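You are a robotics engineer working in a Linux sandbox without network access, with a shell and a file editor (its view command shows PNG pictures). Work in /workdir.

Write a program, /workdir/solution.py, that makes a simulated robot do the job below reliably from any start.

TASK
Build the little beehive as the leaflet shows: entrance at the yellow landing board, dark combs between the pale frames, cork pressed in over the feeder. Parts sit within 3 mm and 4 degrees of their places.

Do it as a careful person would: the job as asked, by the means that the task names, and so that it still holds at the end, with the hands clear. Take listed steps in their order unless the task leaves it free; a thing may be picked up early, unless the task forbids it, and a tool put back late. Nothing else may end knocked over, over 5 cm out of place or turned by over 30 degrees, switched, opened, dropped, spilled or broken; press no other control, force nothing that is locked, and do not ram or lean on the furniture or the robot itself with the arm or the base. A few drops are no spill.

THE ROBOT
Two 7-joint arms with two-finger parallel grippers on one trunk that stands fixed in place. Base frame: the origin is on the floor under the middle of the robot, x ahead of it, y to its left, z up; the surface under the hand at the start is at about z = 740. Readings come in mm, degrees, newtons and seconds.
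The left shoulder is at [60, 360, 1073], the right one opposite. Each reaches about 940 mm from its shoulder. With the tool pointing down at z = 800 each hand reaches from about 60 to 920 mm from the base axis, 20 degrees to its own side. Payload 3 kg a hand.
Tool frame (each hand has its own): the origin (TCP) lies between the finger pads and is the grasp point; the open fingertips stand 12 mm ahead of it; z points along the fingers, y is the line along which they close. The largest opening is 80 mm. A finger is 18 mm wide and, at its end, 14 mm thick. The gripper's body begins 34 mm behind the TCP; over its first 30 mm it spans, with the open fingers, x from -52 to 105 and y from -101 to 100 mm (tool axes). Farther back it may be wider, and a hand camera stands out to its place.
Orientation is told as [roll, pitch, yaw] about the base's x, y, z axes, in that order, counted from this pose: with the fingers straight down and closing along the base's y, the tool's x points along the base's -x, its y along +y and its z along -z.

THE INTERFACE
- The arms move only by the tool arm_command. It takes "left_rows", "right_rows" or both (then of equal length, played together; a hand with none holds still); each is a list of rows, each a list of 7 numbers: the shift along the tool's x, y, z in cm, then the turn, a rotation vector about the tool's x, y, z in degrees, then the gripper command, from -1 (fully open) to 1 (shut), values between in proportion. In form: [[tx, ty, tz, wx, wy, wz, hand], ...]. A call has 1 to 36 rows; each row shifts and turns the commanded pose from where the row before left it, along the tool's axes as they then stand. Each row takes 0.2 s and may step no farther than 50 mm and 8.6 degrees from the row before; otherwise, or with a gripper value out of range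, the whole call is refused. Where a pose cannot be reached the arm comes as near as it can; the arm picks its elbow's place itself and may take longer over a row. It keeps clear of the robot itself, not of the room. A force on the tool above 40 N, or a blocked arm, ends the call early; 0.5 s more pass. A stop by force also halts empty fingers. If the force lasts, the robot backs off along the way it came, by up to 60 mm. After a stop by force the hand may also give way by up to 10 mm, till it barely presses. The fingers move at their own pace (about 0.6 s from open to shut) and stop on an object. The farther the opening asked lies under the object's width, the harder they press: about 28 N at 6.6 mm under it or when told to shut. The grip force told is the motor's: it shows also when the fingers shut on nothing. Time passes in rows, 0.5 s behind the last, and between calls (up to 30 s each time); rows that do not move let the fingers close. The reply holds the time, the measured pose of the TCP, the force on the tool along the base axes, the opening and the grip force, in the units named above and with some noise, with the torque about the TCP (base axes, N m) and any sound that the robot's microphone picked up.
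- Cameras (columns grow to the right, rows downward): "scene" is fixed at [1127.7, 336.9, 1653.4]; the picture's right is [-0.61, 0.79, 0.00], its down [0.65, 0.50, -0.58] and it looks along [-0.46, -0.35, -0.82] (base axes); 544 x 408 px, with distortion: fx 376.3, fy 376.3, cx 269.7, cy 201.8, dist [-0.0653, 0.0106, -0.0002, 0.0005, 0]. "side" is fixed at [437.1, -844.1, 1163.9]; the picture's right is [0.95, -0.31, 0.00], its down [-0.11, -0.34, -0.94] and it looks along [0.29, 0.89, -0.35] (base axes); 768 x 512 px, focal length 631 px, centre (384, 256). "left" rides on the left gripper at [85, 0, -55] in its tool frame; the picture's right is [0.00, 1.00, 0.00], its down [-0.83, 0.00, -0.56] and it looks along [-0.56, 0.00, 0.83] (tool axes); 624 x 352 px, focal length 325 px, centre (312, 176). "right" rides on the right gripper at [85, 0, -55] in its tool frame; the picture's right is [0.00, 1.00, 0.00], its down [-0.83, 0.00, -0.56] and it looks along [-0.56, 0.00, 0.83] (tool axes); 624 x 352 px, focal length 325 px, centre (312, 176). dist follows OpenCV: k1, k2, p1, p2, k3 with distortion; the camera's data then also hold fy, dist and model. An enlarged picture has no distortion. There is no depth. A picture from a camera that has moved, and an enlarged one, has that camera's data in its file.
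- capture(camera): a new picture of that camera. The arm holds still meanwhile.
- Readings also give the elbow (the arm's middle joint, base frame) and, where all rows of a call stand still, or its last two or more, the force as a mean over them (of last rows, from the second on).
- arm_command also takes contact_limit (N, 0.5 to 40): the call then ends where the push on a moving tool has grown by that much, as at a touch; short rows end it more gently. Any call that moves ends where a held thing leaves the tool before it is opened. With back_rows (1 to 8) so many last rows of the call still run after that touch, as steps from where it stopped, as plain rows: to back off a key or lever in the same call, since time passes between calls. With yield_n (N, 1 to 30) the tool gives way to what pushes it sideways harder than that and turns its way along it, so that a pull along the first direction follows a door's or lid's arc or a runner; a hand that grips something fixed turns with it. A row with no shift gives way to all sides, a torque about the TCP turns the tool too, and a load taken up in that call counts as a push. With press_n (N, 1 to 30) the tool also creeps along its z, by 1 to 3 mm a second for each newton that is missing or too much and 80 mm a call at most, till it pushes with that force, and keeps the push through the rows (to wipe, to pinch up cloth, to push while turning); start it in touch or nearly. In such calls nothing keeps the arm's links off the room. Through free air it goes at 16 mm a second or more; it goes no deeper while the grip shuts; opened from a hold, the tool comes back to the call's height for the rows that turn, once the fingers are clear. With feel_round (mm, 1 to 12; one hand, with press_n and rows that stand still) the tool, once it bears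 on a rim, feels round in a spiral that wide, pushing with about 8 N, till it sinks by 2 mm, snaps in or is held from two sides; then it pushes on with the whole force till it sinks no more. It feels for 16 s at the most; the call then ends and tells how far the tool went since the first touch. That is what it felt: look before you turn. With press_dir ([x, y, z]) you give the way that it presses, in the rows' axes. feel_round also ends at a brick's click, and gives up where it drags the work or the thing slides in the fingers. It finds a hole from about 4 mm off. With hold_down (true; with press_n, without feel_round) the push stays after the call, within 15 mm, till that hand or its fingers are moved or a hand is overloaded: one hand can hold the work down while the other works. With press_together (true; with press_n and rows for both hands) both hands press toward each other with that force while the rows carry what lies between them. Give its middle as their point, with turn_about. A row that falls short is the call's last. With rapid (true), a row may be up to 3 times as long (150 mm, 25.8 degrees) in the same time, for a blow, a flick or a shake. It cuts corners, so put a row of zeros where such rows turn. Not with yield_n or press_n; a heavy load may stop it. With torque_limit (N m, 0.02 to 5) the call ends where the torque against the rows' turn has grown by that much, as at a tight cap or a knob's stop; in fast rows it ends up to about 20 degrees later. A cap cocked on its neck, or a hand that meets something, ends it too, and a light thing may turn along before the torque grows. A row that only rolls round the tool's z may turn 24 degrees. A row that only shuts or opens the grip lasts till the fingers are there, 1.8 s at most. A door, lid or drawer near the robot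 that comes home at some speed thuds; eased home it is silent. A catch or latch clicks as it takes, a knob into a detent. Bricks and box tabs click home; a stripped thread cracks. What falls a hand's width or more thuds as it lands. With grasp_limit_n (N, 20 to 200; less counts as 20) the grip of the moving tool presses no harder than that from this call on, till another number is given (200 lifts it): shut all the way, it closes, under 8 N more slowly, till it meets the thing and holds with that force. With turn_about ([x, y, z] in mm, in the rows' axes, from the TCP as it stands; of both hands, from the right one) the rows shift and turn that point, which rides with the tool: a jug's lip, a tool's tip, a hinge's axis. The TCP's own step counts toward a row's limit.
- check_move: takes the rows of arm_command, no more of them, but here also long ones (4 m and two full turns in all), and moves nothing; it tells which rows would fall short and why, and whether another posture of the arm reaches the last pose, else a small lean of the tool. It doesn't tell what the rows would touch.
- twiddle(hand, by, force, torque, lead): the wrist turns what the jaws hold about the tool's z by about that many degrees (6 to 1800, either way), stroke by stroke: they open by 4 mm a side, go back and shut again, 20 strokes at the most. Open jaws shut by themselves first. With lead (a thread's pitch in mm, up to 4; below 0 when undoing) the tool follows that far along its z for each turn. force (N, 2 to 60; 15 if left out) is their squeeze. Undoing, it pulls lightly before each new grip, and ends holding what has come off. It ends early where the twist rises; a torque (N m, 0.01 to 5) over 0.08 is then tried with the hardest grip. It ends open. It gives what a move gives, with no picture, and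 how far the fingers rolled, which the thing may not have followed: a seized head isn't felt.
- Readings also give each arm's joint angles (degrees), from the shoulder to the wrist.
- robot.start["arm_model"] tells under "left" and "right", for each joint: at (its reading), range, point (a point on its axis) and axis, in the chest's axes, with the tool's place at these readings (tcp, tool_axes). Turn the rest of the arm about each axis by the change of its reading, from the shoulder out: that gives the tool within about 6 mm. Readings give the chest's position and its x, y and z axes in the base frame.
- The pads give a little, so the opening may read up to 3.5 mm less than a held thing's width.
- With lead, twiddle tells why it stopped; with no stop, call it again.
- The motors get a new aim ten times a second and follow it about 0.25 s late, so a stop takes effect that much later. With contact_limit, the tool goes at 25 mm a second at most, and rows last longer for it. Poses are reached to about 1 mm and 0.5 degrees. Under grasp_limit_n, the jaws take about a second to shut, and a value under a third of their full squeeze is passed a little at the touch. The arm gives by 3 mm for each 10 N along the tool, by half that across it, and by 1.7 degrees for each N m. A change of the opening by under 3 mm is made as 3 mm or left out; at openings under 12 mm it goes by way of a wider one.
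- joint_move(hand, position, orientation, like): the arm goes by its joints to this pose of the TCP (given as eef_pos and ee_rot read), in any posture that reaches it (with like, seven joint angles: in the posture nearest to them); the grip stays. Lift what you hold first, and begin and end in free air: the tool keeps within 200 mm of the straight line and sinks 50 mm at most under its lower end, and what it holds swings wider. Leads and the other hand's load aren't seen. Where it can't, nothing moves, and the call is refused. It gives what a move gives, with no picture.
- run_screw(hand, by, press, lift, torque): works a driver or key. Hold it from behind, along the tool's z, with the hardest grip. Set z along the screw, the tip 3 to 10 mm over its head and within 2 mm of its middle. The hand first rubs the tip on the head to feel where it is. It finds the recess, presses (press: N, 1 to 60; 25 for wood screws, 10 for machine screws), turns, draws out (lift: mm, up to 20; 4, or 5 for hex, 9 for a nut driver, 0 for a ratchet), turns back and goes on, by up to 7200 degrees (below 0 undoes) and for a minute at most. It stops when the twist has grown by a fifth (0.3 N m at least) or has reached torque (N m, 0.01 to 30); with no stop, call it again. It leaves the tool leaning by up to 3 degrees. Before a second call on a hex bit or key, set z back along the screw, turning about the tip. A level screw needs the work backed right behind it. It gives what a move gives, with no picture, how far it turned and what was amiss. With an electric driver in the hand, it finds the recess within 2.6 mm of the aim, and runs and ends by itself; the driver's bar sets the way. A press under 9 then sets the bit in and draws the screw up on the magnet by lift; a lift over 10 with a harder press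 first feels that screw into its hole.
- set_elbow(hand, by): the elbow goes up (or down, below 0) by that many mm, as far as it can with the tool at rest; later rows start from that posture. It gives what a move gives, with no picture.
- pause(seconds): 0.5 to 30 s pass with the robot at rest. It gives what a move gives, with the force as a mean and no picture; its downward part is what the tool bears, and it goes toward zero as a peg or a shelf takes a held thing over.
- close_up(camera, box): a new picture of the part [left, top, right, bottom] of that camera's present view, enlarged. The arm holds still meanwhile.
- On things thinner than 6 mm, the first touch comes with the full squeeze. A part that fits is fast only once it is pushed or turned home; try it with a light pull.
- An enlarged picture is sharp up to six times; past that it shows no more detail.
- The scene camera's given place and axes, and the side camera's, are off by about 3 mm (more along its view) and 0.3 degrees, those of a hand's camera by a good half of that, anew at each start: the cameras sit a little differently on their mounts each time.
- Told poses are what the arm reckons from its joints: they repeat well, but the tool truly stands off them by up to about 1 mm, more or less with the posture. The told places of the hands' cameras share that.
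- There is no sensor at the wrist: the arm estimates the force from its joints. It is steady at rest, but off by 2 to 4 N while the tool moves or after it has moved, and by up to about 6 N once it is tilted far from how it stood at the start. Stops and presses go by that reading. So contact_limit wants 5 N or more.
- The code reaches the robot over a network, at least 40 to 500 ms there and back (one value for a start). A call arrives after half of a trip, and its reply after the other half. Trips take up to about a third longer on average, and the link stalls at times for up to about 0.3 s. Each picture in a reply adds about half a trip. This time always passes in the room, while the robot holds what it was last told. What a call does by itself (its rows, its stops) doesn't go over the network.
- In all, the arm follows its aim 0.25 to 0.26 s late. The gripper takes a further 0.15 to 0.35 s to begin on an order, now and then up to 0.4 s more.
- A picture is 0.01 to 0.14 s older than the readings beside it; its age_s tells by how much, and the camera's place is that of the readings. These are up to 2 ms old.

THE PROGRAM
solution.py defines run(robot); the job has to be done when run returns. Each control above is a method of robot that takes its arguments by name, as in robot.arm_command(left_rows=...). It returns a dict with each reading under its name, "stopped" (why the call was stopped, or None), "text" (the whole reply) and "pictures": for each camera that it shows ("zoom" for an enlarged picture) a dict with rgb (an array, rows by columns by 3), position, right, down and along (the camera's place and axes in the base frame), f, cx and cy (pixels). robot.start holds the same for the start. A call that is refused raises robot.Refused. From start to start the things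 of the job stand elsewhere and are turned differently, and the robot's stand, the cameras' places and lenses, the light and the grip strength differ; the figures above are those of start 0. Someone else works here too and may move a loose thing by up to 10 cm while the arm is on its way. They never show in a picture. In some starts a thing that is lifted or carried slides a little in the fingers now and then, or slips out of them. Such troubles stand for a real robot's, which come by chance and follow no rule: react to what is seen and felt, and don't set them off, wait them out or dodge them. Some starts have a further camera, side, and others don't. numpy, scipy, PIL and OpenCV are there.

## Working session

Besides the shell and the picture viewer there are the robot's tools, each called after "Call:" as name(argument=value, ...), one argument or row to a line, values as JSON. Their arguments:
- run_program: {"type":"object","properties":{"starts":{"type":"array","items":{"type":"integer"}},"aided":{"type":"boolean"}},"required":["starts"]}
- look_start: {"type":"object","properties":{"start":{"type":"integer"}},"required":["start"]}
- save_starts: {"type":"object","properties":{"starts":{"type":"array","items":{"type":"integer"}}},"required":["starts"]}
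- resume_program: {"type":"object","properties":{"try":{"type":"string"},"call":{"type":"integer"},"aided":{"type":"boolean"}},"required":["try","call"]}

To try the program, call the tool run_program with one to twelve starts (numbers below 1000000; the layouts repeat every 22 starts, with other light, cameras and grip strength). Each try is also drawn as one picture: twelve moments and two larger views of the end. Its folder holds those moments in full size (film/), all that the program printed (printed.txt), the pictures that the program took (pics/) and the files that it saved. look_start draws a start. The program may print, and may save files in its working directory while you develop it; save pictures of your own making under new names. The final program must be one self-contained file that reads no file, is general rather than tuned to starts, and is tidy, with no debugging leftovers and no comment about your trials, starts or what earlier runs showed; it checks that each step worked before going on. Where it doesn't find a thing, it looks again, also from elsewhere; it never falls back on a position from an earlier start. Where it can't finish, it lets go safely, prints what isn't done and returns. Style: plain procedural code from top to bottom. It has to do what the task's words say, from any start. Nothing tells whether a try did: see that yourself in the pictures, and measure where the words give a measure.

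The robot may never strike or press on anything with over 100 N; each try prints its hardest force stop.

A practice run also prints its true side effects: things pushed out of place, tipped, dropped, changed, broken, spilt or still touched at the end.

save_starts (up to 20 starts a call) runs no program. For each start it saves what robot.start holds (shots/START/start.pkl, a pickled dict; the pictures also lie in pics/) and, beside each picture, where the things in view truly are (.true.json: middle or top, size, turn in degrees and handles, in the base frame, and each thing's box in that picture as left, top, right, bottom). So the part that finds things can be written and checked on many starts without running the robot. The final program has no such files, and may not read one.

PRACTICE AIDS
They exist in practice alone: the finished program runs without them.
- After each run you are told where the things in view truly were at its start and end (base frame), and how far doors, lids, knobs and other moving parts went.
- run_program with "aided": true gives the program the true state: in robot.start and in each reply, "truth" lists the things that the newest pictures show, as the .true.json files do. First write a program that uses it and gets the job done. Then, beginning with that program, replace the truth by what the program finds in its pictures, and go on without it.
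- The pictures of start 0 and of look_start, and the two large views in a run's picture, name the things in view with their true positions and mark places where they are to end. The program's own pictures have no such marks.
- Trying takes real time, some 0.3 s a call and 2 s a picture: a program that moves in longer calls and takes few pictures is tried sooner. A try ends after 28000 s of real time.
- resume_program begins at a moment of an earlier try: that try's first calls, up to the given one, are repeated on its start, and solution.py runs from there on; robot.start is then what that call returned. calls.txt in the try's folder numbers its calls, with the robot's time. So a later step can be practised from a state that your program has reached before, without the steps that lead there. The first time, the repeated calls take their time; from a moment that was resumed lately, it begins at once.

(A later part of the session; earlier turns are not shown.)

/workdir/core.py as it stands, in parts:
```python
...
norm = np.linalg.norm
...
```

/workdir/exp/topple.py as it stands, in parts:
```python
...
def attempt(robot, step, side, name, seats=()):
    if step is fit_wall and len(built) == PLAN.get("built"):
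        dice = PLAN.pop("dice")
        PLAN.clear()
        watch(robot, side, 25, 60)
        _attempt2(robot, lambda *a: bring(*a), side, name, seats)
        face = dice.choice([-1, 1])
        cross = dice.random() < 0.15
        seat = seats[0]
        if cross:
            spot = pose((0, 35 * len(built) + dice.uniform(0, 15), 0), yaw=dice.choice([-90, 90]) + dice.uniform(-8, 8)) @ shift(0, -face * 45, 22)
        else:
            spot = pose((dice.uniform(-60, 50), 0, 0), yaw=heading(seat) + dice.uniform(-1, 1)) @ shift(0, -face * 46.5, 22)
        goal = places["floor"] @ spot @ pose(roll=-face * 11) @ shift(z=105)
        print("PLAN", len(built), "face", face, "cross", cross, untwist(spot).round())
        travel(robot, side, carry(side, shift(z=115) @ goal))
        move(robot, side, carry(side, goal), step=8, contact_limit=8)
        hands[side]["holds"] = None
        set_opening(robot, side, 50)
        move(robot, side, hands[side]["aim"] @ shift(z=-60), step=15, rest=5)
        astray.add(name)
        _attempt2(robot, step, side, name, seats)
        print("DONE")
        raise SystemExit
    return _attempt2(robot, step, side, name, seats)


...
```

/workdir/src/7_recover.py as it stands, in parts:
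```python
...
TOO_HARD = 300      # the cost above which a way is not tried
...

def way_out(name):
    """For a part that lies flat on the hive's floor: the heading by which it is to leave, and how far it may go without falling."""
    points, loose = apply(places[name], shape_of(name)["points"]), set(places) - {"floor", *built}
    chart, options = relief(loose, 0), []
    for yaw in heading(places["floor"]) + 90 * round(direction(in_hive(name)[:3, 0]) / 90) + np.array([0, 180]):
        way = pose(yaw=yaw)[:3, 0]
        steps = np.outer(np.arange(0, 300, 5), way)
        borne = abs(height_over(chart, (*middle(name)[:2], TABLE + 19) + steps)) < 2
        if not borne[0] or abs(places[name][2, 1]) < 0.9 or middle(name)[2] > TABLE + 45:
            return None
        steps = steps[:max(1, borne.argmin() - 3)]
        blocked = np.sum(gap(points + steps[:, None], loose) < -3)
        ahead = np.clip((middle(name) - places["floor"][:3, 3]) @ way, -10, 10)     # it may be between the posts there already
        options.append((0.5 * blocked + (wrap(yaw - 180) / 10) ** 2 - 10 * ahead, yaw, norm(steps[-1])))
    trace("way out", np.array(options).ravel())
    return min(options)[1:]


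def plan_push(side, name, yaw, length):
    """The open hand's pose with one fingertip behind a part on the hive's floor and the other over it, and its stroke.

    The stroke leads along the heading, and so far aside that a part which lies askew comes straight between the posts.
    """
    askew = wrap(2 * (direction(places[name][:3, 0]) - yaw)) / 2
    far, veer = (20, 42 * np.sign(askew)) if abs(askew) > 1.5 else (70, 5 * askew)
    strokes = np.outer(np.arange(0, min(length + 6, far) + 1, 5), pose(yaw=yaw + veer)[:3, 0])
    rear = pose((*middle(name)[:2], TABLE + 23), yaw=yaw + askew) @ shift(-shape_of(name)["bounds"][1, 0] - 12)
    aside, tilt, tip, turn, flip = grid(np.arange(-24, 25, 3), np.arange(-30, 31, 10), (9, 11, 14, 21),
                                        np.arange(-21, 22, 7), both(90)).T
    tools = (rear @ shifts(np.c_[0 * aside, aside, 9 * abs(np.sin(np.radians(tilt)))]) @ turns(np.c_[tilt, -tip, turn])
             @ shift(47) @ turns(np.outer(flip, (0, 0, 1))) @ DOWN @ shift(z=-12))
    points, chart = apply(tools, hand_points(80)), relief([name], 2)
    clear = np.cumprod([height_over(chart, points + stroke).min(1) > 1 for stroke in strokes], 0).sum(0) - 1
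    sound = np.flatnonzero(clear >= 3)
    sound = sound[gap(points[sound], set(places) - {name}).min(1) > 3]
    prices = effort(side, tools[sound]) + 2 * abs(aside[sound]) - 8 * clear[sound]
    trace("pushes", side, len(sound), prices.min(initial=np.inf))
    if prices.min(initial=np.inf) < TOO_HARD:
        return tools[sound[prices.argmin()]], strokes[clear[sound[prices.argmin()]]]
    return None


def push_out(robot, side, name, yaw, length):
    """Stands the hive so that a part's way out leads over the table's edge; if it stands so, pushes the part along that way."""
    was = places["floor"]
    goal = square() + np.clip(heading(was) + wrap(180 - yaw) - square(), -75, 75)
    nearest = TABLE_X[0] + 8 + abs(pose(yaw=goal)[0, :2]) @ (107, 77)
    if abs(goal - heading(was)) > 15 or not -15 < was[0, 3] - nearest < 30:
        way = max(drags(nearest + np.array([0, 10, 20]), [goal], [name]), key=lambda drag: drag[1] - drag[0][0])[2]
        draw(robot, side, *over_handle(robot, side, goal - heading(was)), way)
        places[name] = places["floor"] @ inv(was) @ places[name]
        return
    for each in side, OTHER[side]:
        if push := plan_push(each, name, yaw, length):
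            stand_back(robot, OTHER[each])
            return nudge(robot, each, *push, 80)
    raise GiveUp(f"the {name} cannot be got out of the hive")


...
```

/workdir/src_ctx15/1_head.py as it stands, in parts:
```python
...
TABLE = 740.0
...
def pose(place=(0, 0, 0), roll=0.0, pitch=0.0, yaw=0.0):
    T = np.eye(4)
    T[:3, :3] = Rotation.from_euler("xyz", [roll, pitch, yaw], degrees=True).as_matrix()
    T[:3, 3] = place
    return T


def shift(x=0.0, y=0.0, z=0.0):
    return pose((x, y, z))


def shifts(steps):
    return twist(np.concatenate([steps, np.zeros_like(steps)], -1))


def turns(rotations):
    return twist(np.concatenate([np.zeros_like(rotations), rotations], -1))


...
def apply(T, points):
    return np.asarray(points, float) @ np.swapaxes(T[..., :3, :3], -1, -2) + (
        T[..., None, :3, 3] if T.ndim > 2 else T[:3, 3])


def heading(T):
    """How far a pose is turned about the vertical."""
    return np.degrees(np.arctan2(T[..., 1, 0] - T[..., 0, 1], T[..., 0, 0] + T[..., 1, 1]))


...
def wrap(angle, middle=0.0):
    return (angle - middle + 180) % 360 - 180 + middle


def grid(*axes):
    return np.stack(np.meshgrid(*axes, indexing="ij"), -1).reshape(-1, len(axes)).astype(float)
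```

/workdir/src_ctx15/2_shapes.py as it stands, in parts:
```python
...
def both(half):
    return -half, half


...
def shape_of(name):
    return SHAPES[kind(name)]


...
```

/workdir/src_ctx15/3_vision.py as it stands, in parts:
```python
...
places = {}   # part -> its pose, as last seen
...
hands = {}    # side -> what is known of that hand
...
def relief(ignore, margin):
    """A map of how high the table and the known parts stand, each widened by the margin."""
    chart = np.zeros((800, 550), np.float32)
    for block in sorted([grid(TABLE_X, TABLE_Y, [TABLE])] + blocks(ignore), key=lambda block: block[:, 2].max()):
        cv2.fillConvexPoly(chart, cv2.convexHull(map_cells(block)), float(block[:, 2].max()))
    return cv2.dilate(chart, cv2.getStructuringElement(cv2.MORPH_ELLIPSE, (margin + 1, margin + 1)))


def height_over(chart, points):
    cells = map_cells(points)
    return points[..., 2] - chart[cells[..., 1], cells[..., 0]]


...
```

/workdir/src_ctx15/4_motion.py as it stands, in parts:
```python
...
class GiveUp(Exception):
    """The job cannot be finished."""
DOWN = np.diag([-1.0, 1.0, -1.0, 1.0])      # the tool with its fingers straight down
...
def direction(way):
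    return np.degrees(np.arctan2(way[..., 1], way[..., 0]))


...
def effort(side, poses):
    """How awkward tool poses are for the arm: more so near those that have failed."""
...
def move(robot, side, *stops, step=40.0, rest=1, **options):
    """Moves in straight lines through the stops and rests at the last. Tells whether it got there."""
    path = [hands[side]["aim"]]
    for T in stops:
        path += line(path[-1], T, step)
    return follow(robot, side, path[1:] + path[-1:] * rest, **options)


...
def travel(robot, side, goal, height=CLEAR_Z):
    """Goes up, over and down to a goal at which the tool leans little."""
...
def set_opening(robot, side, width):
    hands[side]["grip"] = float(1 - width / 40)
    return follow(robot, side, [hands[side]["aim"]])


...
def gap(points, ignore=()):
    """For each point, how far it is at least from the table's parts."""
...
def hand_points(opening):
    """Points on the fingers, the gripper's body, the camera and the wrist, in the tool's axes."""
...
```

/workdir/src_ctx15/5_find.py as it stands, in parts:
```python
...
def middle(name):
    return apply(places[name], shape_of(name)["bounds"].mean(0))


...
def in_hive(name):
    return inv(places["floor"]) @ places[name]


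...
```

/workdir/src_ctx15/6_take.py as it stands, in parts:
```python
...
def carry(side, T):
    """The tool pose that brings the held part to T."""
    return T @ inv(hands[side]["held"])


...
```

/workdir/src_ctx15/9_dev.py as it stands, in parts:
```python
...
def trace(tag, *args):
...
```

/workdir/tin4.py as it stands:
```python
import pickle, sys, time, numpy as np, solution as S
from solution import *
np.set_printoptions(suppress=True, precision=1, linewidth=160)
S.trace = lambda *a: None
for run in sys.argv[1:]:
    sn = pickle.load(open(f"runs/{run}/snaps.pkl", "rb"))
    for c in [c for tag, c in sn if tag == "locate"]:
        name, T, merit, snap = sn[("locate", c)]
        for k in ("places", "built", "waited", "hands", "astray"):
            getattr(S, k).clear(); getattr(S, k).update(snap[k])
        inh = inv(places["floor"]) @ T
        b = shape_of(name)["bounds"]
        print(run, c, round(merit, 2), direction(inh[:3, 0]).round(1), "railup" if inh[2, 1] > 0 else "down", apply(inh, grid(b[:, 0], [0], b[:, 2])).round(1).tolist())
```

Call:
resume_program(
  try="079_start1080",
  call=116,
  aided=true,
)

```text
start 1080: the program ran to its end; ended at 1210 s after 247 calls; force stops 0; side effects: hive side is still touched; picture: runs/081_start1080/film.png
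truly, at the start (base frame, mm): hive floor middle [870.0, 30.0, 802.0], turned -109.0 degrees; long wall middle [748.0, 299.0, 802.0], turned 73.0 degrees; long wall middle [797.0, 284.0, 802.0], turned 73.0 degrees; entrance wall middle [652.0, 328.0, 802.0], turned -107.0 degrees; vent wall middle [701.0, 313.0, 802.0], turned -107.0 degrees; foundation frame middle [632.0, -448.0, 794.0], turned -4.0 degrees; comb frame middle [642.0, -299.0, 794.0], turned -4.0 degrees; comb frame middle [646.0, -249.0, 794.0], turned -4.0 degrees; foundation frame middle [636.0, -399.0, 794.0], turned -4.0 degrees; frame feeder middle [639.0, -349.0, 794.0], turned -4.0 degrees; inner cover middle [656.0, -32.0, 757.0], turned -90.0 degrees; hive roof middle [838.0, -296.0, 780.0], turned -100.0 degrees; cork middle [607.0, 173.0, 752.0], turned -84.0 degrees; slotted stand middle [726.0, 305.0, 754.0], turned -107.0 degrees; slotted stand middle [639.0, -349.0, 754.0], turned -4.0 degrees
truly, at the end (base frame, mm): hive floor middle [687.0, 27.0, 802.0], turned -101.0 degrees; long wall middle [622.0, 20.0, 812.0], turned -101.0 degrees; long wall middle [614.0, 21.0, 918.0], turned -101.0 degrees; entrance wall middle [652.0, 328.0, 802.0], turned -107.0 degrees; vent wall middle [701.0, 313.0, 802.0], turned -107.0 degrees; foundation frame middle [632.0, -448.0, 794.0], turned -4.0 degrees; comb frame middle [642.0, -299.0, 794.0], turned -4.0 degrees; comb frame middle [646.0, -249.0, 794.0], turned -4.0 degrees; foundation frame middle [636.0, -399.0, 794.0], turned -4.0 degrees; frame feeder middle [639.0, -349.0, 794.0], turned -4.0 degrees; inner cover middle [759.0, 560.0, 757.0], turned -90.0 degrees; hive roof middle [838.0, -296.0, 780.0], turned -100.0 degrees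; cork middle [607.0, 173.0, 752.0], turned -84.0 degrees; slotted stand middle [726.0, 305.0, 754.0], turned -107.0 degrees; slotted stand middle [639.0, -349.0, 754.0], turned -4.0 degrees
 much as was a
Setback: the long wall 1 met a post
Stopped: the long wall 1 gave too many setbacks
```

```bash
cd /workdir && cat runs/081_start1080/printed.txt | grep -v -E '^  #|option|joints|reach every|measure|proper inf|makeshift 300|neighbour' | cut -c1-200 | head -70; python3 tin4.py 081_start1080
```

```text
#116 STEP long wall 1
#116 RECOVER long wall 1
#123 hive left [ 673.5   10.3  740.    -0.     0.  -164.1] 0.78
#123 locate long wall 1 [640.4  58.3 775.5 -84.1  -0.5  18. ] 0.88 
#123 way out [ 372.41 -344.14  145.    -97.48 -164.14   75.  ]
#123 pushes left 3 117.03
#123 nudge [716.4   6.6 784.  170.3  -9.4 -64.1] [-10.64 -16.94  -0.  ]
#138 hive left [ 669.3    6.7  740.1   -0.     0.  -165.7] 0.76
#138 locate long wall 1 [633.5  52.8 775.7 -83.7  -0.7  15.1] 0.86 
#138 way out [ 374.67 -345.73  150.    -97.96 -165.73   70.  ]
#138 pushes left 30 130.80
#138 nudge [704.4  12.1 786.  166.    0.  -74.9] [-66.5  -21.86  -0.  ]
#155 hive left [ 669.3    6.9  740.1   -0.     0.1 -165.7] 0.76
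#155 locate long wall 1 [572.6  36.1 775.3 -84.    0.3  13.7] 0.85 
#155 makeshift 105.90 [-75.    0.  -55.    0.   82.5   0. ] [0. 0. 0. 0. 0. 0.] 16.00 0.00 None
#165 meeting -18.90 [ 705.2   80.1 1129.3   19.9  -37.3 -119.1] [ 700.4    9.5 1086.3  -28.3  -55.2   97.2] [  0.    3.5 -20.  180.    0.   -0. ]
#178 offered [-2.4  -0.2  -0.1   0.52  0.39  0.13] 0.92
#188 STEP floor
#190 hive left [ 668.8    7.3  739.9    0.     0.  -165.7] 0.71
#200 hive left [ 684.9    9.7  740.3   -0.     0.  -100.9] 0.88
#203 hive left [ 684.9    9.7  740.1   -0.     0.  -100.9] 0.80
Setback: the long wall 1 met a post
#209 hive left [ 684.8    9.9  740.1   -0.     0.  -100.9] 0.82
#212 hive left [ 684.9    9.7  740.    -0.     0.  -100.9] 0.84
Setback: the long wall 1 met a post
#221 hive left [ 684.7    9.8  740.1   -0.     0.  -100.9] 0.82
#224 hive left [ 684.8    9.7  740.    -0.     0.  -100.8] 0.85
Setback: the long wall 1 met a post
#231 hive left [ 684.7    9.7  740.1   -0.     0.  -100.9] 0.85
#234 hive left [ 684.8    9.7  740.1   -0.     0.  -100.9] 0.83
Setback: the long wall 1 met a post
#241 hive left [ 684.8    9.7  740.1   -0.     0.  -100.9] 0.81
#244 hive left [ 684.8    9.7  740.    -0.     0.  -100.8] 0.84
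Setback: the long wall 1 met a post
#258 RECOVER long wall 1
#266 locate long wall 1 [ 792.8 -611.8  756.6  -82.2    0.4 -119.8] 0.85 
#266 ways 78.52 [-173.04    6.47    0.  ] [-86.52   3.24   0.  ] [0. 0. 0. 0. 0. 0. 0. 0. 0. 0. 0. 0. 0. 0. 0. 0. 0. 0. 0. 0. 0. 0. 0. 0.]
#266 hindrance None
#266 slide 80 [ 747.1 -585.7  766.4  180.     0.   157.5] [ 574.1 -579.2  766.4  180.     0.   157.5]
#281 locate long wall 1 [ 631.2 -609.2  755.   -83.7    0.4 -121. ] 0.88 
#281 makeshift 133.06 [ 79.8   0.  -94.7  -0.   52.5 180. ] [0. 0. 0. 0. 0. 0.] 16.00 0.00 None
#291 meeting -18.38 [ 643.3  -26.1 1144.2   -9.5  -47.2   98.8] [ 651.3   61.7 1079.6  -32.8   78.1   59.6] [  0.    3.5 -20.  180.    0.   -0. ]
#304 offered [-0.37  0.09  0.95 -0.48 -0.53  0.06] 0.80
#319 hive right [ 684.8    9.4  739.8    0.    -0.  -100.8] 0.89
#322 hive right [ 684.6    9.4  739.8    0.    -0.  -100.8] 0.88
Setback: the long wall 1 met a post
#328 hive right [ 684.7    9.3  739.8    0.    -0.  -100.8] 0.89
#331 hive right [ 684.6    9.3  739.8    0.    -0.  -100.8] 0.89
Setback: the long wall 1 met a post
#340 hive right [ 684.6    9.3  739.8    0.    -0.  -100.7] 0.90
#343 hive right [ 684.5    9.3  739.8    0.    -0.  -100.7] 0.89
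Setback: the long wall 1 met a post
#349 hive right [ 684.4    9.2  739.7    0.    -0.  -100.7] 0.89
#352 hive right [ 684.3    9.2  739.8    0.    -0.  -100.7] 0.89
Setback: the long wall 1 met a post
#358 hive right [ 684.3    9.   739.8    0.    -0.  -100.6] 0.89
#361 hive right [ 684.1    9.   739.8    0.    -0.  -100.5] 0.88
Setback: the long wall 1 met a post
Stopped: the long wall 1 gave too many setbacks
                                                                                                                                                                                                        
081_start1080 123 0.88 -177.8 down [[103.0, 52.5, 24.0], [107.1, -51.9, 34.8], [-73.8, 45.8, 25.5], [-69.8, -58.6, 36.3]]
081_start1080 138 0.86 -179.2 down [[110.2, 52.0, 23.0], [111.8, -52.4, 34.5], [-66.8, 49.6, 25.1], [-65.2, -54.8, 36.6]]
081_start1080 155 0.85 179.5 down [[176.0, 51.5, 25.0], [175.0, -52.9, 35.9], [-1.0, 53.1, 23.9], [-2.0, -51.3, 34.8]]
081_start1080 266 0.85 -18.9 down [[472.8, 153.8, 3.1], [506.6, 252.2, 17.3], [640.3, 96.5, 2.1], [674.1, 194.9, 16.3]]
081_start1080 281 0.88 -20.1 down [[499.2, -3.2, 4.4], [535.2, 94.8, 15.8], [665.3, -64.1, 3.3], [701.3, 33.9, 14.8]]
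```

```bash
cd /workdir && python3 - <<'EOF'
p='src/7_recover.py'
s=open(p).read()
a=s.index("def plan_push(")
b=s.index("def push_out(")
new='''def plan_push(side, name, yaw, length):
    """The open hand's pose with one fingertip behind a part on the hive's floor and the other over it, and its stroke.

    The stroke leads along the heading. A part that lies askew catches in the posts' grooves, and is first pushed straight.
    """
    askew = wrap(2 * (direction(places[name][:3, 0]) - yaw)) / 2
    rear = pose((*middle(name)[:2], TABLE + 23), yaw=yaw + askew) @ shift(-shape_of(name)["bounds"][1, 0] - 12)
    aside, tilt, tip, turn, flip = grid(np.arange(-24, 25, 3), np.arange(-30, 31, 10), (9, 11, 14, 21),
                                        np.arange(-21, 22, 3.5), both(90)).T
    tools = (rear @ shifts(np.c_[0 * aside, aside, 9 * abs(np.sin(np.radians(tilt)))]) @ turns(np.c_[tilt, -tip, turn])
             @ shift(47) @ turns(np.outer(flip, (0, 0, 1))) @ DOWN @ shift(z=-12))
    points, chart = apply(tools, hand_points(80)), relief([name], 2)
    free = np.flatnonzero(height_over(chart, points).min(1) > 1)
    free = free[gap(points[free], set(places) - {name}).min(1) > 3]
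    for far, veer in [(20, 42), (20, 30), (25, 18)] if abs(askew) > 1.5 else [(70, 5 * abs(askew))]:
        strokes = np.outer(np.arange(5, min(length + 6, far) + 1, 5), pose(yaw=yaw + np.sign(askew) * veer)[:3, 0])
        clear = np.cumprod([height_over(chart, points[free] + stroke).min(1) > 1 for stroke in strokes], 0).sum(0)
        sound, clear = free[clear >= 3], clear[clear >= 3]
        prices = effort(side, tools[sound]) + 2 * abs(aside[sound]) - 8 * clear
        trace("pushes", side, veer, len(sound), prices.min(initial=np.inf))
        if prices.min(initial=np.inf) < TOO_HARD:
            return tools[sound[prices.argmin()]], strokes[clear[prices.argmin()] - 1]
    return None


'''
s=s[:a]+new+s[b:]
open(p,'w').write(s)
EOF
sh mkexp.sh topple; python3 tin2.py
```

```text
076_start1073 1 [-7.2  3.9 28. ] -177.2 railup | -280 120.00000000000001 [671.3  10.  -15. ] 24
    left -195 (array([ 49.1,  12.6,  43.7,  -8.8,   8.4, -86.9]), np.float64(15.0), np.float64(-165.0)) 2.0
    right -195 (array([ 48.5,   9.6,  42.2,  -7.2,   6.9, -87. ]), np.float64(15.0), np.float64(-177.0)) 2.7
074_start1063 0 [-49.2   0.9  25.5] 0.6 down | 80 80.0 [671.3  10.  -15. ] 22
    left 165 (array([  8.6,   1.5,  46. , -11. ,  10.9, -88.9]), np.float64(70.0), np.float64(168.0)) 3.3
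    right 165 (array([ 7.6, -1.3, 43.7,  8.7,  8.8, 93.8]), np.float64(70.0), np.float64(168.0)) 4.7
078_start1072 0 [-34.2   0.   28. ] -0.2 railup | 80 95.00000000000001 [671.3  10.  -15. ] 44
    left 165 (array([ 21.7,  -0.2,  42.2,  -7.1,   7.1, -90. ]), np.float64(70.0), np.float64(164.0)) 3.3
    right 165 (array([21.8, -3. , 42.2,  7.1,  7.1, 93.1]), np.float64(70.0), np.float64(164.0)) 5.5
078_start1073 0 [ 5.3 -2.9 26.1] 2.0 down | -100 85.00000000000001 [ 671.3   10.  -165. ] 32
    left -165 (array([-51.6,  -5.3,  43.7,  -8.7,  -9. ,  98.7]), np.float64(20.0), np.float64(-135.0)) 2.0
    right -165 None 2.6
078_start1074 0 [-57.6   0.2  26.8] -0.3 down | 80 70.0 [671.3  10.  -15. ] 30
    left 165 (array([ -0.8,   2.7,  43.7,  -8.7,   8.7, -93.5]), np.float64(65.0), np.float64(163.0)) 2.6
    right 165 (array([ 3.4, -2.8, 51. , 16.6, 16.6, 92.1]), np.float64(70.0), np.float64(163.0)) 3.8
078_start1076 0 [32.1 -0.9 27.9] 0.5 railup | -100 60.0 [ 661.3   10.  -165. ] 29
    left -165 (array([-23.9,  -4.2,  42.2,  -7. ,  -7.1,  86.8]), np.float64(65.0), np.float64(-162.0)) 3.3
    right -165 (array([-23.9,   1.4,  42.2,   7. ,  -7. , -85.8]), np.float64(65.0), np.float64(-162.0)) 5.2
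078_start1077 0 [-3.4  0.1 27.7] 0.2 railup | 80 125.0 [661.3 -10.  -15. ] 15
    left 165 (array([ 52.9,   3.7,  42.2,  -7. ,   6.9, -82.6]), np.float64(30.0), np.float64(166.0)) 1.7
    right 165 (array([52.9, -3.1, 42.2,  6.9,  7. , 83. ]), np.float64(30.0), np.float64(166.0)) 2.1
078_start1078 1 [-31.8   2.   36.7] -177.3 railup | -277 94.99999999999999 [681.3  10.  -15. ] 13
    left -195 (array([ 25.7,  10.7,  46. , -11.2,  10.7, -86.9]), np.float64(20.0), np.float64(-177.0)) 2.0
    right -195 None 3.0
078_start1079 0 [-14.1   4.4  26.5] 95.0 down | 170 65.0 [615.   0. -90.] 34
    left 180 (array([-28.1,  59.5,  46.9, -10.3,  29.5,  -5.6]), np.float64(20.0), np.float64(-138.0)) 2.3
    right 180 (array([  -0.7,   70. ,   50.5,  -12.4,  -29.2, -151. ]), np.float64(15.0), np.float64(-138.0)) 3.3
079_start1080 1 [15.8 -3.3 26.5] -178.0 down | -100 75.0 [ 671.3   10.  -165. ] 35
    left -165 (array([-41.4,  12.6,  45.3,  16.3,  -0.5, -83.9]), np.float64(20.0), np.float64(-123.0)) 2.1
    right -165 (array([-40.9,   9.3,  42.2,   7. ,  -6.8, -80.8]), np.float64(20.0), np.float64(-123.0)) 2.6
079_start1081 1 [15.3 -3.1 26.1] -177.7 down | -100 75.0 [ 671.3   10.  -165. ] 19
    left -165 (array([-41.3,  13. ,  43.5,  14.8,   1.1, -87.3]), np.float64(15.0), np.float64(-123.0)) 2.0
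    right -165 (array([-41.2,   6.5,  42.2,   7.1,  -6.8, -84. ]), np.float64(20.0), np.float64(-123.0)) 2.5
079_start1083 1 [-54.   -1.   26.3] 179.2 down | 80 75.0 [671.3  10.  -15. ] 34
    left 165 (array([  2.7,   4.2,  43.7,  -8.6,   8.7, -90.5]), np.float64(65.0), np.float64(161.0)) 1.9
    right 165 (array([  3.9,  13.1,  47.3,  -3. ,  18.9, -90.1]), np.float64(70.0), np.float64(161.0)) 2.6
079_start1084 0 [-36.1   1.5  26. ] 1.2 down | 80 90.00000000000001 [661.3  30.  -15. ] 7
    left 165 (array([ 20.7,  -0.1,  43.7,  -8.6,   8.5, -85. ]), np.float64(70.0), np.float64(171.0)) 3.2
    right 165 (array([20.7, -0.1, 43.7,  8.6,  8.8, 94.4]), np.float64(70.0), np.float64(171.0)) 4.9
```

```bash
cd /workdir && python3 - <<'EOF'
p='src/7_recover.py'
s=open(p).read()
a=s.index("def way_out(")
b=s.index("def plan_push(")
new='''def way_out(name):
    """For a part that lies flat on the hive's floor: the heading by which it is to leave, and how far it may go without falling."""
    points, loose = apply(places[name], shape_of(name)["points"]), set(places) - {"floor", *built}
    chart, start, options = relief(loose, 0), np.r_[middle(name)[:2], TABLE + 19], []
    if abs(height_over(chart, start)) > 2 or abs(places[name][2, 1]) < 0.9 or middle(name)[2] > TABLE + 45:
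        return None
    for yaw in heading(places["floor"]) + 90 * round(direction(in_hive(name)[:3, 0]) / 90) + np.array([0, 180]):
        way = pose(yaw=yaw)[:3, 0]
        steps = np.outer(np.arange(0, 300, 5), way)
        drops = height_over(chart, start + steps)
        brink = np.argmax(abs(drops) > 2)
        if drops[brink] > 0:        # and not a wall
            steps = steps[:max(1, brink - 3)]
            blocked = np.sum(gap(points + steps[:, None], loose) < -3)
            ahead = np.clip((start - places["floor"][:3, 3]) @ way, -10, 10)        # it may be between the posts there already
            options.append((0.5 * blocked + (wrap(yaw - 180) / 10) ** 2 - 10 * ahead, yaw, norm(steps[-1])))
    trace("way out", np.array(options).ravel())
    if not options:
        raise GiveUp(f"the {name} lies flat between the hive's walls, where it cannot be taken")
    return min(options)[1:]


'''
s=s[:a]+new+s[b:]
open(p,'w').write(s)

p='exp/topple.py'
s=open(p).read()
s=s.replace("""        travel(robot, side, carry(side, shift(z=115) @ goal))
        move(robot, side, carry(side, goal), step=8, contact_limit=8)
        hands[side]["holds"] = None
        set_opening(robot, side, 50)
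        move(robot, side, hands[side]["aim"] @ shift(z=-60), step=15, rest=5)
""","""        try:
            travel(robot, side, carry(side, shift(z=115) @ goal))
            move(robot, side, carry(side, goal), step=8, contact_limit=8)
            hands[side]["holds"] = None
            set_opening(robot, side, 50)
            move(robot, side, hands[side]["aim"] @ shift(z=-60), step=15, rest=5)
        except Setback as setback:
            print("STAGING", setback)
""")
open(p,'w').write(s)
EOF
grep -n "def map_cells" -A6 src/3_vision.py; sh mkexp.sh topple; python3 tin2.py | grep -v "^  "
```

```text
299:def map_cells(points):
300-    return np.clip((points[..., :2] - (300, -800)) / 2 + 0.5, 0, (549, 799)).astype(np.int32)
301-
302-
303-def relief(ignore, margin):
304-    """A map of how high the table and the known parts stand, each widened by the margin."""
305-    chart = np.zeros((800, 550), np.float32)
076_start1073 1 [-7.2  3.9 28. ] -177.2 railup | -280 120.00000000000001 [671.3  10.  -15. ] 24
074_start1063 0 [-49.2   0.9  25.5] 0.6 down | 80 80.0 [671.3  10.  -15. ] 22
078_start1072 0 [-34.2   0.   28. ] -0.2 railup | 80 95.00000000000001 [671.3  10.  -15. ] 44
078_start1073 0 [ 5.3 -2.9 26.1] 2.0 down | -100 85.00000000000001 [ 671.3   10.  -165. ] 32
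078_start1074 0 [-57.6   0.2  26.8] -0.3 down | 80 70.0 [671.3  10.  -15. ] 30
078_start1076 0 [32.1 -0.9 27.9] 0.5 railup | -100 60.0 [ 661.3   10.  -165. ] 29
078_start1077 0 [-3.4  0.1 27.7] 0.2 railup | 80 125.0 [661.3 -10.  -15. ] 15
078_start1078 1 [-31.8   2.   36.7] -177.3 railup | -277 94.99999999999999 [681.3  10.  -15. ] 13
078_start1079 0 [-14.1   4.4  26.5] 95.0 down | 170 65.0 [615.   0. -90.] 34
079_start1080 1 [15.8 -3.3 26.5] -178.0 down | -100 75.0 [ 671.3   10.  -165. ] 35
079_start1081 1 [15.3 -3.1 26.1] -177.7 down | -100 75.0 [ 671.3   10.  -165. ] 19
079_start1083 1 [-54.   -1.   26.3] 179.2 down | 80 75.0 [671.3  10.  -15. ] 34
079_start1084 0 [-36.1   1.5  26. ] 1.2 down | 80 90.00000000000001 [661.3  30.  -15. ] 7
```

Call:
run_program(
  starts=[1086,1087,1088,1089,1090,1091,1092,1093],
  aided=true,
)

```text
start 1086: the program ran to its end; ended at 720 s after 173 calls; force stops 0; side effects: hive side on the floor; picture: runs/082_start1086/film.png
truly, at the start (base frame, mm): hive floor middle [852.0, -2.0, 802.0], turned -107.0 degrees; long wall middle [810.0, 332.0, 802.0], turned 119.0 degrees; long wall middle [856.0, 358.0, 802.0], turned 119.0 degrees; entrance wall middle [723.0, 283.0, 802.0], turned -61.0 degrees; vent wall middle [768.0, 309.0, 802.0], turned -61.0 degrees; foundation frame middle [621.0, -425.0, 794.0], turned -2.0 degrees; comb frame middle [626.0, -275.0, 794.0], turned -2.0 degrees; comb frame middle [627.0, -225.0, 794.0], turned -2.0 degrees; foundation frame middle [623.0, -375.0, 794.0], turned -2.0 degrees; frame feeder middle [624.0, -325.0, 794.0], turned -2.0 degrees; inner cover middle [637.0, 26.0, 757.0], turned -91.0 degrees; hive roof middle [844.0, -294.0, 780.0], turned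 -88.0 degrees; cork middle [591.0, 227.0, 752.0], turned -106.0 degrees; slotted stand middle [624.0, -325.0, 754.0], turned -2.0 degrees; slotted stand middle [791.0, 321.0, 754.0], turned -61.0 degrees
truly, at the end (base frame, mm): hive floor middle [657.0, 34.0, 802.0], turned -96.0 degrees; long wall middle [592.0, 22.0, 812.0], turned -96.0 degrees; long wall middle [399.0, 317.0, 8.0], turned -148.0 degrees; entrance wall middle [723.0, 283.0, 802.0], turned -61.0 degrees; vent wall middle [768.0, 309.0, 802.0], turned -61.0 degrees; foundation frame middle [621.0, -425.0, 794.0], turned -2.0 degrees; comb frame middle [626.0, -275.0, 794.0], turned -2.0 degrees; comb frame middle [627.0, -225.0, 794.0], turned -2.0 degrees; foundation frame middle [623.0, -375.0, 794.0], turned -2.0 degrees; frame feeder middle [624.0, -325.0, 794.0], turned -2.0 degrees; inner cover middle [701.0, 581.0, 757.0], turned -90.0 degrees; hive roof middle [844.0, -294.0, 780.0], turned -88.0 degrees; cork middle [591.0, 227.0, 752.0], turned -106.0 degrees
1, entrance wall, vent wall, feeder, comb 1, comb 2, pale frame 1, pale frame 2, cover, cork, roof

start 1087: the program ran to its end; ended at 640 s after 187 calls; force stops 0; side effects: none; picture: runs/082_start1087/film.png
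truly, at the start (base frame, mm): hive floor middle [857.0, -12.0, 802.0], turned -88.0 degrees; long wall middle [768.0, 295.0, 802.0], turned 90.0 degrees; long wall middle [820.0, 294.0, 802.0], turned 90.0 degrees; entrance wall middle [668.0, 296.0, 802.0], turned -90.0 degrees; vent wall middle [720.0, 295.0, 802.0], turned -90.0 degrees; foundation frame middle [622.0, -418.0, 794.0], turned -4.0 degrees; comb frame middle [631.0, -268.0, 794.0], turned -4.0 degrees; comb frame middle [635.0, -218.0, 794.0], turned -4.0 degrees; foundation frame middle [625.0, -368.0, 794.0], turned -4.0 degrees; frame feeder middle [628.0, -318.0, 794.0], turned -4.0 degrees; inner cover middle [645.0, -41.0, 757.0], turned -85.0 degrees; hive roof middle [821.0, -302.0, 780.0], turned -92.0 degrees; cork middle [603.0, 128.0, 752.0], turned -111.0 degrees; slotted stand middle [628.0, -318.0, 754.0], turned -4.0 degrees; slotted stand middle [746.0, 295.0, 754.0], turned -90.0 degrees
truly, at the end (base frame, mm): hive floor middle [668.0, -12.0, 802.0], turned -100.0 degrees; long wall middle [603.0, -19.0, 812.0], turned -100.0 degrees; long wall middle [820.0, 294.0, 802.0], turned 90.0 degrees; entrance wall middle [668.0, 296.0, 802.0], turned -90.0 degrees; vent wall middle [720.0, 295.0, 802.0], turned -90.0 degrees; foundation frame middle [622.0, -418.0, 794.0], turned -4.0 degrees; comb frame middle [631.0, -268.0, 794.0], turned -4.0 degrees; comb frame middle [635.0, -218.0, 794.0], turned -4.0 degrees; foundation frame middle [625.0, -368.0, 794.0], turned -4.0 degrees; frame feeder middle [628.0, -318.0, 794.0], turned -4.0 degrees; inner cover middle [761.0, 540.0, 757.0], turned -90.0 degrees; hive roof middle [821.0, -302.0, 780.0], turned -92.0 degrees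; cork middle [603.0, 128.0, 752.0], turned -111.0 degrees; slotted stand middle [628.0, -318.0, 754.0], turned -4.0 degrees; slotted stand middle [746.0, 295.0, 754.0], turned -90.0 degrees
 [0.94 0.91 0.84 0.9 ] [ 664.5  -30.8  740.     0.     0.  -100.3]
#187 seat long wall 2 0.49
DONE

start 1088: the program ran to its end; ended at 625 s after 182 calls; force stops 0; side effects: none; picture: runs/082_start1088/film.png
truly, at the start (base frame, mm): hive floor middle [848.0, 17.0, 802.0], turned -99.0 degrees; long wall middle [803.0, 276.0, 802.0], turned 92.0 degrees; long wall middle [855.0, 278.0, 802.0], turned 92.0 degrees; entrance wall middle [703.0, 272.0, 802.0], turned -88.0 degrees; vent wall middle [755.0, 274.0, 802.0], turned -88.0 degrees; foundation frame middle [630.0, -407.0, 794.0], turned 3.0 degrees; comb frame middle [622.0, -257.0, 794.0], turned 3.0 degrees; comb frame middle [620.0, -207.0, 794.0], turned 3.0 degrees; foundation frame middle [627.0, -357.0, 794.0], turned 3.0 degrees; frame feeder middle [625.0, -307.0, 794.0], turned 3.0 degrees; inner cover middle [631.0, -29.0, 757.0], turned -90.0 degrees; hive roof middle [840.0, -326.0, 780.0], turned -95.0 degrees; cork middle [610.0, 164.0, 752.0], turned -70.0 degrees; slotted stand middle [625.0, -307.0, 754.0], turned 3.0 degrees; slotted stand middle [781.0, 275.0, 754.0], turned -88.0 degrees
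truly, at the end (base frame, mm): hive floor middle [669.0, -11.0, 802.0], turned -100.0 degrees; long wall middle [603.0, -19.0, 812.0], turned -100.0 degrees; long wall middle [855.0, 278.0, 802.0], turned 92.0 degrees; entrance wall middle [703.0, 272.0, 802.0], turned -88.0 degrees; vent wall middle [755.0, 274.0, 802.0], turned -88.0 degrees; foundation frame middle [630.0, -407.0, 794.0], turned 3.0 degrees; comb frame middle [622.0, -257.0, 794.0], turned 3.0 degrees; comb frame middle [620.0, -207.0, 794.0], turned 3.0 degrees; foundation frame middle [627.0, -357.0, 794.0], turned 3.0 degrees; frame feeder middle [625.0, -307.0, 794.0], turned 3.0 degrees; inner cover middle [760.0, 540.0, 757.0], turned -90.0 degrees; hive roof middle [840.0, -326.0, 780.0], turned -95.0 degrees; cork middle [610.0, 164.0, 752.0], turned -70.0 degrees; slotted stand middle [625.0, -307.0, 754.0], turned 3.0 degrees; slotted stand middle [781.0, 275.0, 754.0], turned -88.0 degrees
 [0.95 0.92 0.9  0.9 ] [ 665.5  -30.3  739.8    0.    -0.  -100.1]
#182 seat long wall 1 0.50
DONE

start 1089: the program ran to its end; ended at 678 s after 152 calls; force stops 0; side effects: hive side is still touched; picture: runs/082_start1089/film.png
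truly, at the start (base frame, mm): hive floor middle [876.0, -15.0, 802.0], turned -84.0 degrees; long wall middle [794.0, 270.0, 802.0], turned 78.0 degrees; long wall middle [845.0, 259.0, 802.0], turned 78.0 degrees; entrance wall middle [695.0, 290.0, 802.0], turned -102.0 degrees; vent wall middle [746.0, 280.0, 802.0], turned -102.0 degrees; foundation frame middle [620.0, -439.0, 794.0], turned -7.0 degrees; comb frame middle [639.0, -291.0, 794.0], turned -7.0 degrees; comb frame middle [645.0, -241.0, 794.0], turned -7.0 degrees; foundation frame middle [626.0, -390.0, 794.0], turned -7.0 degrees; frame feeder middle [632.0, -340.0, 794.0], turned -7.0 degrees; inner cover middle [644.0, 9.0, 757.0], turned -93.0 degrees; hive roof middle [838.0, -332.0, 780.0], turned -90.0 degrees; cork middle [628.0, 254.0, 752.0], turned -81.0 degrees; slotted stand middle [772.0, 275.0, 754.0], turned -102.0 degrees; slotted stand middle [632.0, -340.0, 754.0], turned -7.0 degrees
truly, at the end (base frame, mm): hive floor middle [673.0, 27.0, 802.0], turned -100.0 degrees; long wall middle [470.0, 550.0, 1098.0], turned 0.0 degrees; long wall middle [845.0, 259.0, 802.0], turned 78.0 degrees; entrance wall middle [696.0, 290.0, 802.0], turned -102.0 degrees; vent wall middle [746.0, 280.0, 802.0], turned -102.0 degrees; foundation frame middle [620.0, -439.0, 794.0], turned -7.0 degrees; comb frame middle [639.0, -291.0, 794.0], turned -7.0 degrees; comb frame middle [645.0, -241.0, 794.0], turned -7.0 degrees; foundation frame middle [626.0, -390.0, 794.0], turned -7.0 degrees; frame feeder middle [632.0, -340.0, 794.0], turned -7.0 degrees; inner cover middle [761.0, 540.0, 757.0], turned -90.0 degrees; hive roof middle [838.0, -332.0, 780.0], turned -90.0 degrees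; cork middle [628.0, 254.0, 752.0], turned -81.0 degrees
2, entrance wall, vent wall, feeder, comb 1, comb 2, pale frame 1, pale frame 2, cover, cork, roof

start 1090: the program ran to its end; ended at 635 s after 193 calls; force stops 0; side effects: none; picture: runs/082_start1090/film.png
truly, at the start (base frame, mm): hive floor middle [858.0, -7.0, 802.0], turned -92.0 degrees; long wall middle [754.0, 282.0, 802.0], turned 93.0 degrees; long wall middle [806.0, 286.0, 802.0], turned 93.0 degrees; entrance wall middle [653.0, 276.0, 802.0], turned -87.0 degrees; vent wall middle [705.0, 279.0, 802.0], turned -87.0 degrees; foundation frame middle [612.0, -356.0, 794.0], turned -5.0 degrees; comb frame middle [623.0, -206.0, 794.0], turned -5.0 degrees; comb frame middle [627.0, -156.0, 794.0], turned -5.0 degrees; foundation frame middle [616.0, -306.0, 794.0], turned -5.0 degrees; frame feeder middle [620.0, -256.0, 794.0], turned -5.0 degrees; inner cover middle [657.0, -6.0, 757.0], turned -90.0 degrees; hive roof middle [831.0, -289.0, 780.0], turned -84.0 degrees; cork middle [594.0, 198.0, 752.0], turned -85.0 degrees; slotted stand middle [620.0, -256.0, 754.0], turned -5.0 degrees; slotted stand middle [731.0, 281.0, 754.0], turned -87.0 degrees
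truly, at the end (base frame, mm): hive floor middle [668.0, 28.0, 802.0], turned -99.0 degrees; long wall middle [604.0, 20.0, 812.0], turned -100.0 degrees; long wall middle [728.0, -1.0, 812.0], turned 81.0 degrees; entrance wall middle [654.0, 276.0, 802.0], turned -87.0 degrees; vent wall middle [706.0, 279.0, 802.0], turned -87.0 degrees; foundation frame middle [612.0, -356.0, 794.0], turned -5.0 degrees; comb frame middle [623.0, -206.0, 794.0], turned -5.0 degrees; comb frame middle [627.0, -156.0, 794.0], turned -5.0 degrees; foundation frame middle [616.0, -306.0, 794.0], turned -5.0 degrees; frame feeder middle [620.0, -256.0, 794.0], turned -5.0 degrees; inner cover middle [761.0, 539.0, 757.0], turned -90.0 degrees; hive roof middle [831.0, -289.0, 780.0], turned -84.0 degrees; cork middle [594.0, 198.0, 752.0], turned -85.0 degrees; slotted stand middle [620.0, -256.0, 754.0], turned -5.0 degrees; slotted stand middle [731.0, 281.0, 754.0], turned -87.0 degrees; leaflet middle [1069.0, -38.0, 873.0], turned -86.0 degrees
0 each [0.97 0.85 0.87 0.93] [665.4   9.  740.    0.   -0.  -99.2]
#193 seat long wall 1 0.62
DONE

start 1091: the program ran to its end; ended at 587 s after 174 calls; force stops 0; side effects: none; picture: runs/082_start1091/film.png
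truly, at the start (base frame, mm): hive floor middle [873.0, 29.0, 802.0], turned -110.0 degrees; long wall middle [773.0, 300.0, 802.0], turned 97.0 degrees; long wall middle [825.0, 306.0, 802.0], turned 97.0 degrees; entrance wall middle [673.0, 288.0, 802.0], turned -83.0 degrees; vent wall middle [725.0, 294.0, 802.0], turned -83.0 degrees; foundation frame middle [622.0, -398.0, 794.0], turned 2.0 degrees; comb frame middle [617.0, -249.0, 794.0], turned 2.0 degrees; comb frame middle [616.0, -199.0, 794.0], turned 2.0 degrees; foundation frame middle [621.0, -349.0, 794.0], turned 2.0 degrees; frame feeder middle [619.0, -299.0, 794.0], turned 2.0 degrees; inner cover middle [652.0, 47.0, 757.0], turned -93.0 degrees; hive roof middle [831.0, -307.0, 780.0], turned -102.0 degrees; cork middle [579.0, 205.0, 752.0], turned -102.0 degrees; slotted stand middle [619.0, -299.0, 754.0], turned 2.0 degrees; slotted stand middle [751.0, 297.0, 754.0], turned -83.0 degrees
truly, at the end (base frame, mm): hive floor middle [667.0, 29.0, 802.0], turned -100.0 degrees; long wall middle [602.0, 22.0, 812.0], turned -100.0 degrees; long wall middle [825.0, 306.0, 802.0], turned 97.0 degrees; entrance wall middle [673.0, 288.0, 802.0], turned -83.0 degrees; vent wall middle [725.0, 294.0, 802.0], turned -83.0 degrees; foundation frame middle [622.0, -398.0, 794.0], turned 2.0 degrees; comb frame middle [617.0, -249.0, 794.0], turned 2.0 degrees; comb frame middle [616.0, -199.0, 794.0], turned 2.0 degrees; foundation frame middle [621.0, -349.0, 794.0], turned 2.0 degrees; frame feeder middle [619.0, -299.0, 794.0], turned 2.0 degrees; inner cover middle [760.0, 559.0, 757.0], turned -89.0 degrees; hive roof middle [831.0, -307.0, 780.0], turned -102.0 degrees; cork middle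 [579.0, 205.0, 752.0], turned -102.0 degrees; slotted stand middle [751.0, 297.0, 754.0], turned -83.0 degrees; slotted stand middle [619.0, -299.0, 754.0], turned 2.0 degrees
2 each [0.91 0.91 0.89 0.89] [664.   11.5 739.9  -0.    0.  -99.7]
#174 seat long wall 1 0.40
DONE

start 1092: the program ran to its end; ended at 425 s after 116 calls; force stops 0; side effects: none; picture: runs/082_start1092/film.png
truly, at the start (base frame, mm): hive floor middle [831.0, 35.0, 802.0], turned -86.0 degrees; long wall middle [786.0, 274.0, 802.0], turned 88.0 degrees; long wall middle [838.0, 272.0, 802.0], turned 88.0 degrees; entrance wall middle [686.0, 278.0, 802.0], turned -92.0 degrees; vent wall middle [738.0, 276.0, 802.0], turned -92.0 degrees; foundation frame middle [636.0, -357.0, 794.0], turned 5.0 degrees; comb frame middle [622.0, -208.0, 794.0], turned 5.0 degrees; comb frame middle [617.0, -158.0, 794.0], turned 5.0 degrees; foundation frame middle [631.0, -308.0, 794.0], turned 5.0 degrees; frame feeder middle [627.0, -258.0, 794.0], turned 5.0 degrees; inner cover middle [636.0, 31.0, 757.0], turned -88.0 degrees; hive roof middle [844.0, -245.0, 780.0], turned -89.0 degrees; cork middle [563.0, 195.0, 752.0], turned -90.0 degrees; slotted stand middle [627.0, -258.0, 754.0], turned 5.0 degrees; slotted stand middle [764.0, 275.0, 754.0], turned -92.0 degrees
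truly, at the end (base frame, mm): hive floor middle [689.0, 15.0, 802.0], turned -164.0 degrees; long wall middle [655.0, 71.0, 812.0], turned -165.0 degrees; long wall middle [693.0, -30.0, 766.0], turned -68.0 degrees; entrance wall middle [686.0, 278.0, 802.0], turned -92.0 degrees; vent wall middle [738.0, 276.0, 802.0], turned -92.0 degrees; foundation frame middle [636.0, -357.0, 794.0], turned 5.0 degrees; comb frame middle [622.0, -208.0, 794.0], turned 5.0 degrees; comb frame middle [617.0, -158.0, 794.0], turned 5.0 degrees; foundation frame middle [631.0, -308.0, 794.0], turned 5.0 degrees; frame feeder middle [627.0, -258.0, 794.0], turned 5.0 degrees; inner cover middle [760.0, 539.0, 757.0], turned -90.0 degrees; hive roof middle [844.0, -245.0, 780.0], turned -89.0 degrees; cork middle [563.0, 195.0, 752.0], turned -90.0 degrees
1, entrance wall, vent wall, feeder, comb 1, comb 2, pale frame 1, pale frame 2, cover, cork, roof

start 1093: the program ran to its end; ended at 714 s after 215 calls; force stops 0; side effects: none; picture: runs/082_start1093/film.png
truly, at the start (base frame, mm): hive floor middle [835.0, 33.0, 802.0], turned -97.0 degrees; long wall middle [810.0, 290.0, 802.0], turned 105.0 degrees; long wall middle [860.0, 303.0, 802.0], turned 105.0 degrees; entrance wall middle [713.0, 263.0, 802.0], turned -75.0 degrees; vent wall middle [763.0, 277.0, 802.0], turned -75.0 degrees; foundation frame middle [639.0, -435.0, 794.0], turned -2.0 degrees; comb frame middle [645.0, -285.0, 794.0], turned -2.0 degrees; comb frame middle [647.0, -235.0, 794.0], turned -2.0 degrees; foundation frame middle [641.0, -385.0, 794.0], turned -2.0 degrees; frame feeder middle [643.0, -335.0, 794.0], turned -2.0 degrees; inner cover middle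 [642.0, 48.0, 757.0], turned -87.0 degrees; hive roof middle [859.0, -260.0, 780.0], turned -87.0 degrees; cork middle [614.0, 207.0, 752.0], turned -93.0 degrees; slotted stand middle [643.0, -335.0, 754.0], turned -2.0 degrees
truly, at the end (base frame, mm): hive floor middle [669.0, 29.0, 802.0], turned -101.0 degrees; long wall middle [604.0, 22.0, 812.0], turned -100.0 degrees; long wall middle [727.0, -1.0, 812.0], turned 79.0 degrees; entrance wall middle [713.0, 263.0, 802.0], turned -75.0 degrees; vent wall middle [763.0, 277.0, 802.0], turned -75.0 degrees; foundation frame middle [639.0, -435.0, 794.0], turned -2.0 degrees; comb frame middle [645.0, -285.0, 794.0], turned -2.0 degrees; comb frame middle [647.0, -235.0, 794.0], turned -2.0 degrees; foundation frame middle [641.0, -385.0, 794.0], turned -2.0 degrees; frame feeder middle [643.0, -335.0, 794.0], turned -2.0 degrees; inner cover middle [761.0, 559.0, 757.0], turned -90.0 degrees; hive roof middle [859.0, -260.0, 780.0], turned -87.0 degrees; cork middle [614.0, 207.0, 752.0], turned -93.0 degrees; slotted stand middle [788.0, 284.0, 754.0], turned -75.0 degrees; leaflet middle [1098.0, 123.0, 873.0], turned -78.0 degrees; slotted stand middle [643.0, -335.0, 754.0], turned -2.0 degrees
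 [0.98 0.84 0.91 0.95] [ 665.3   11.   739.9   -0.     0.  -100.7]
#215 seat long wall 2 0.67
DONE
```

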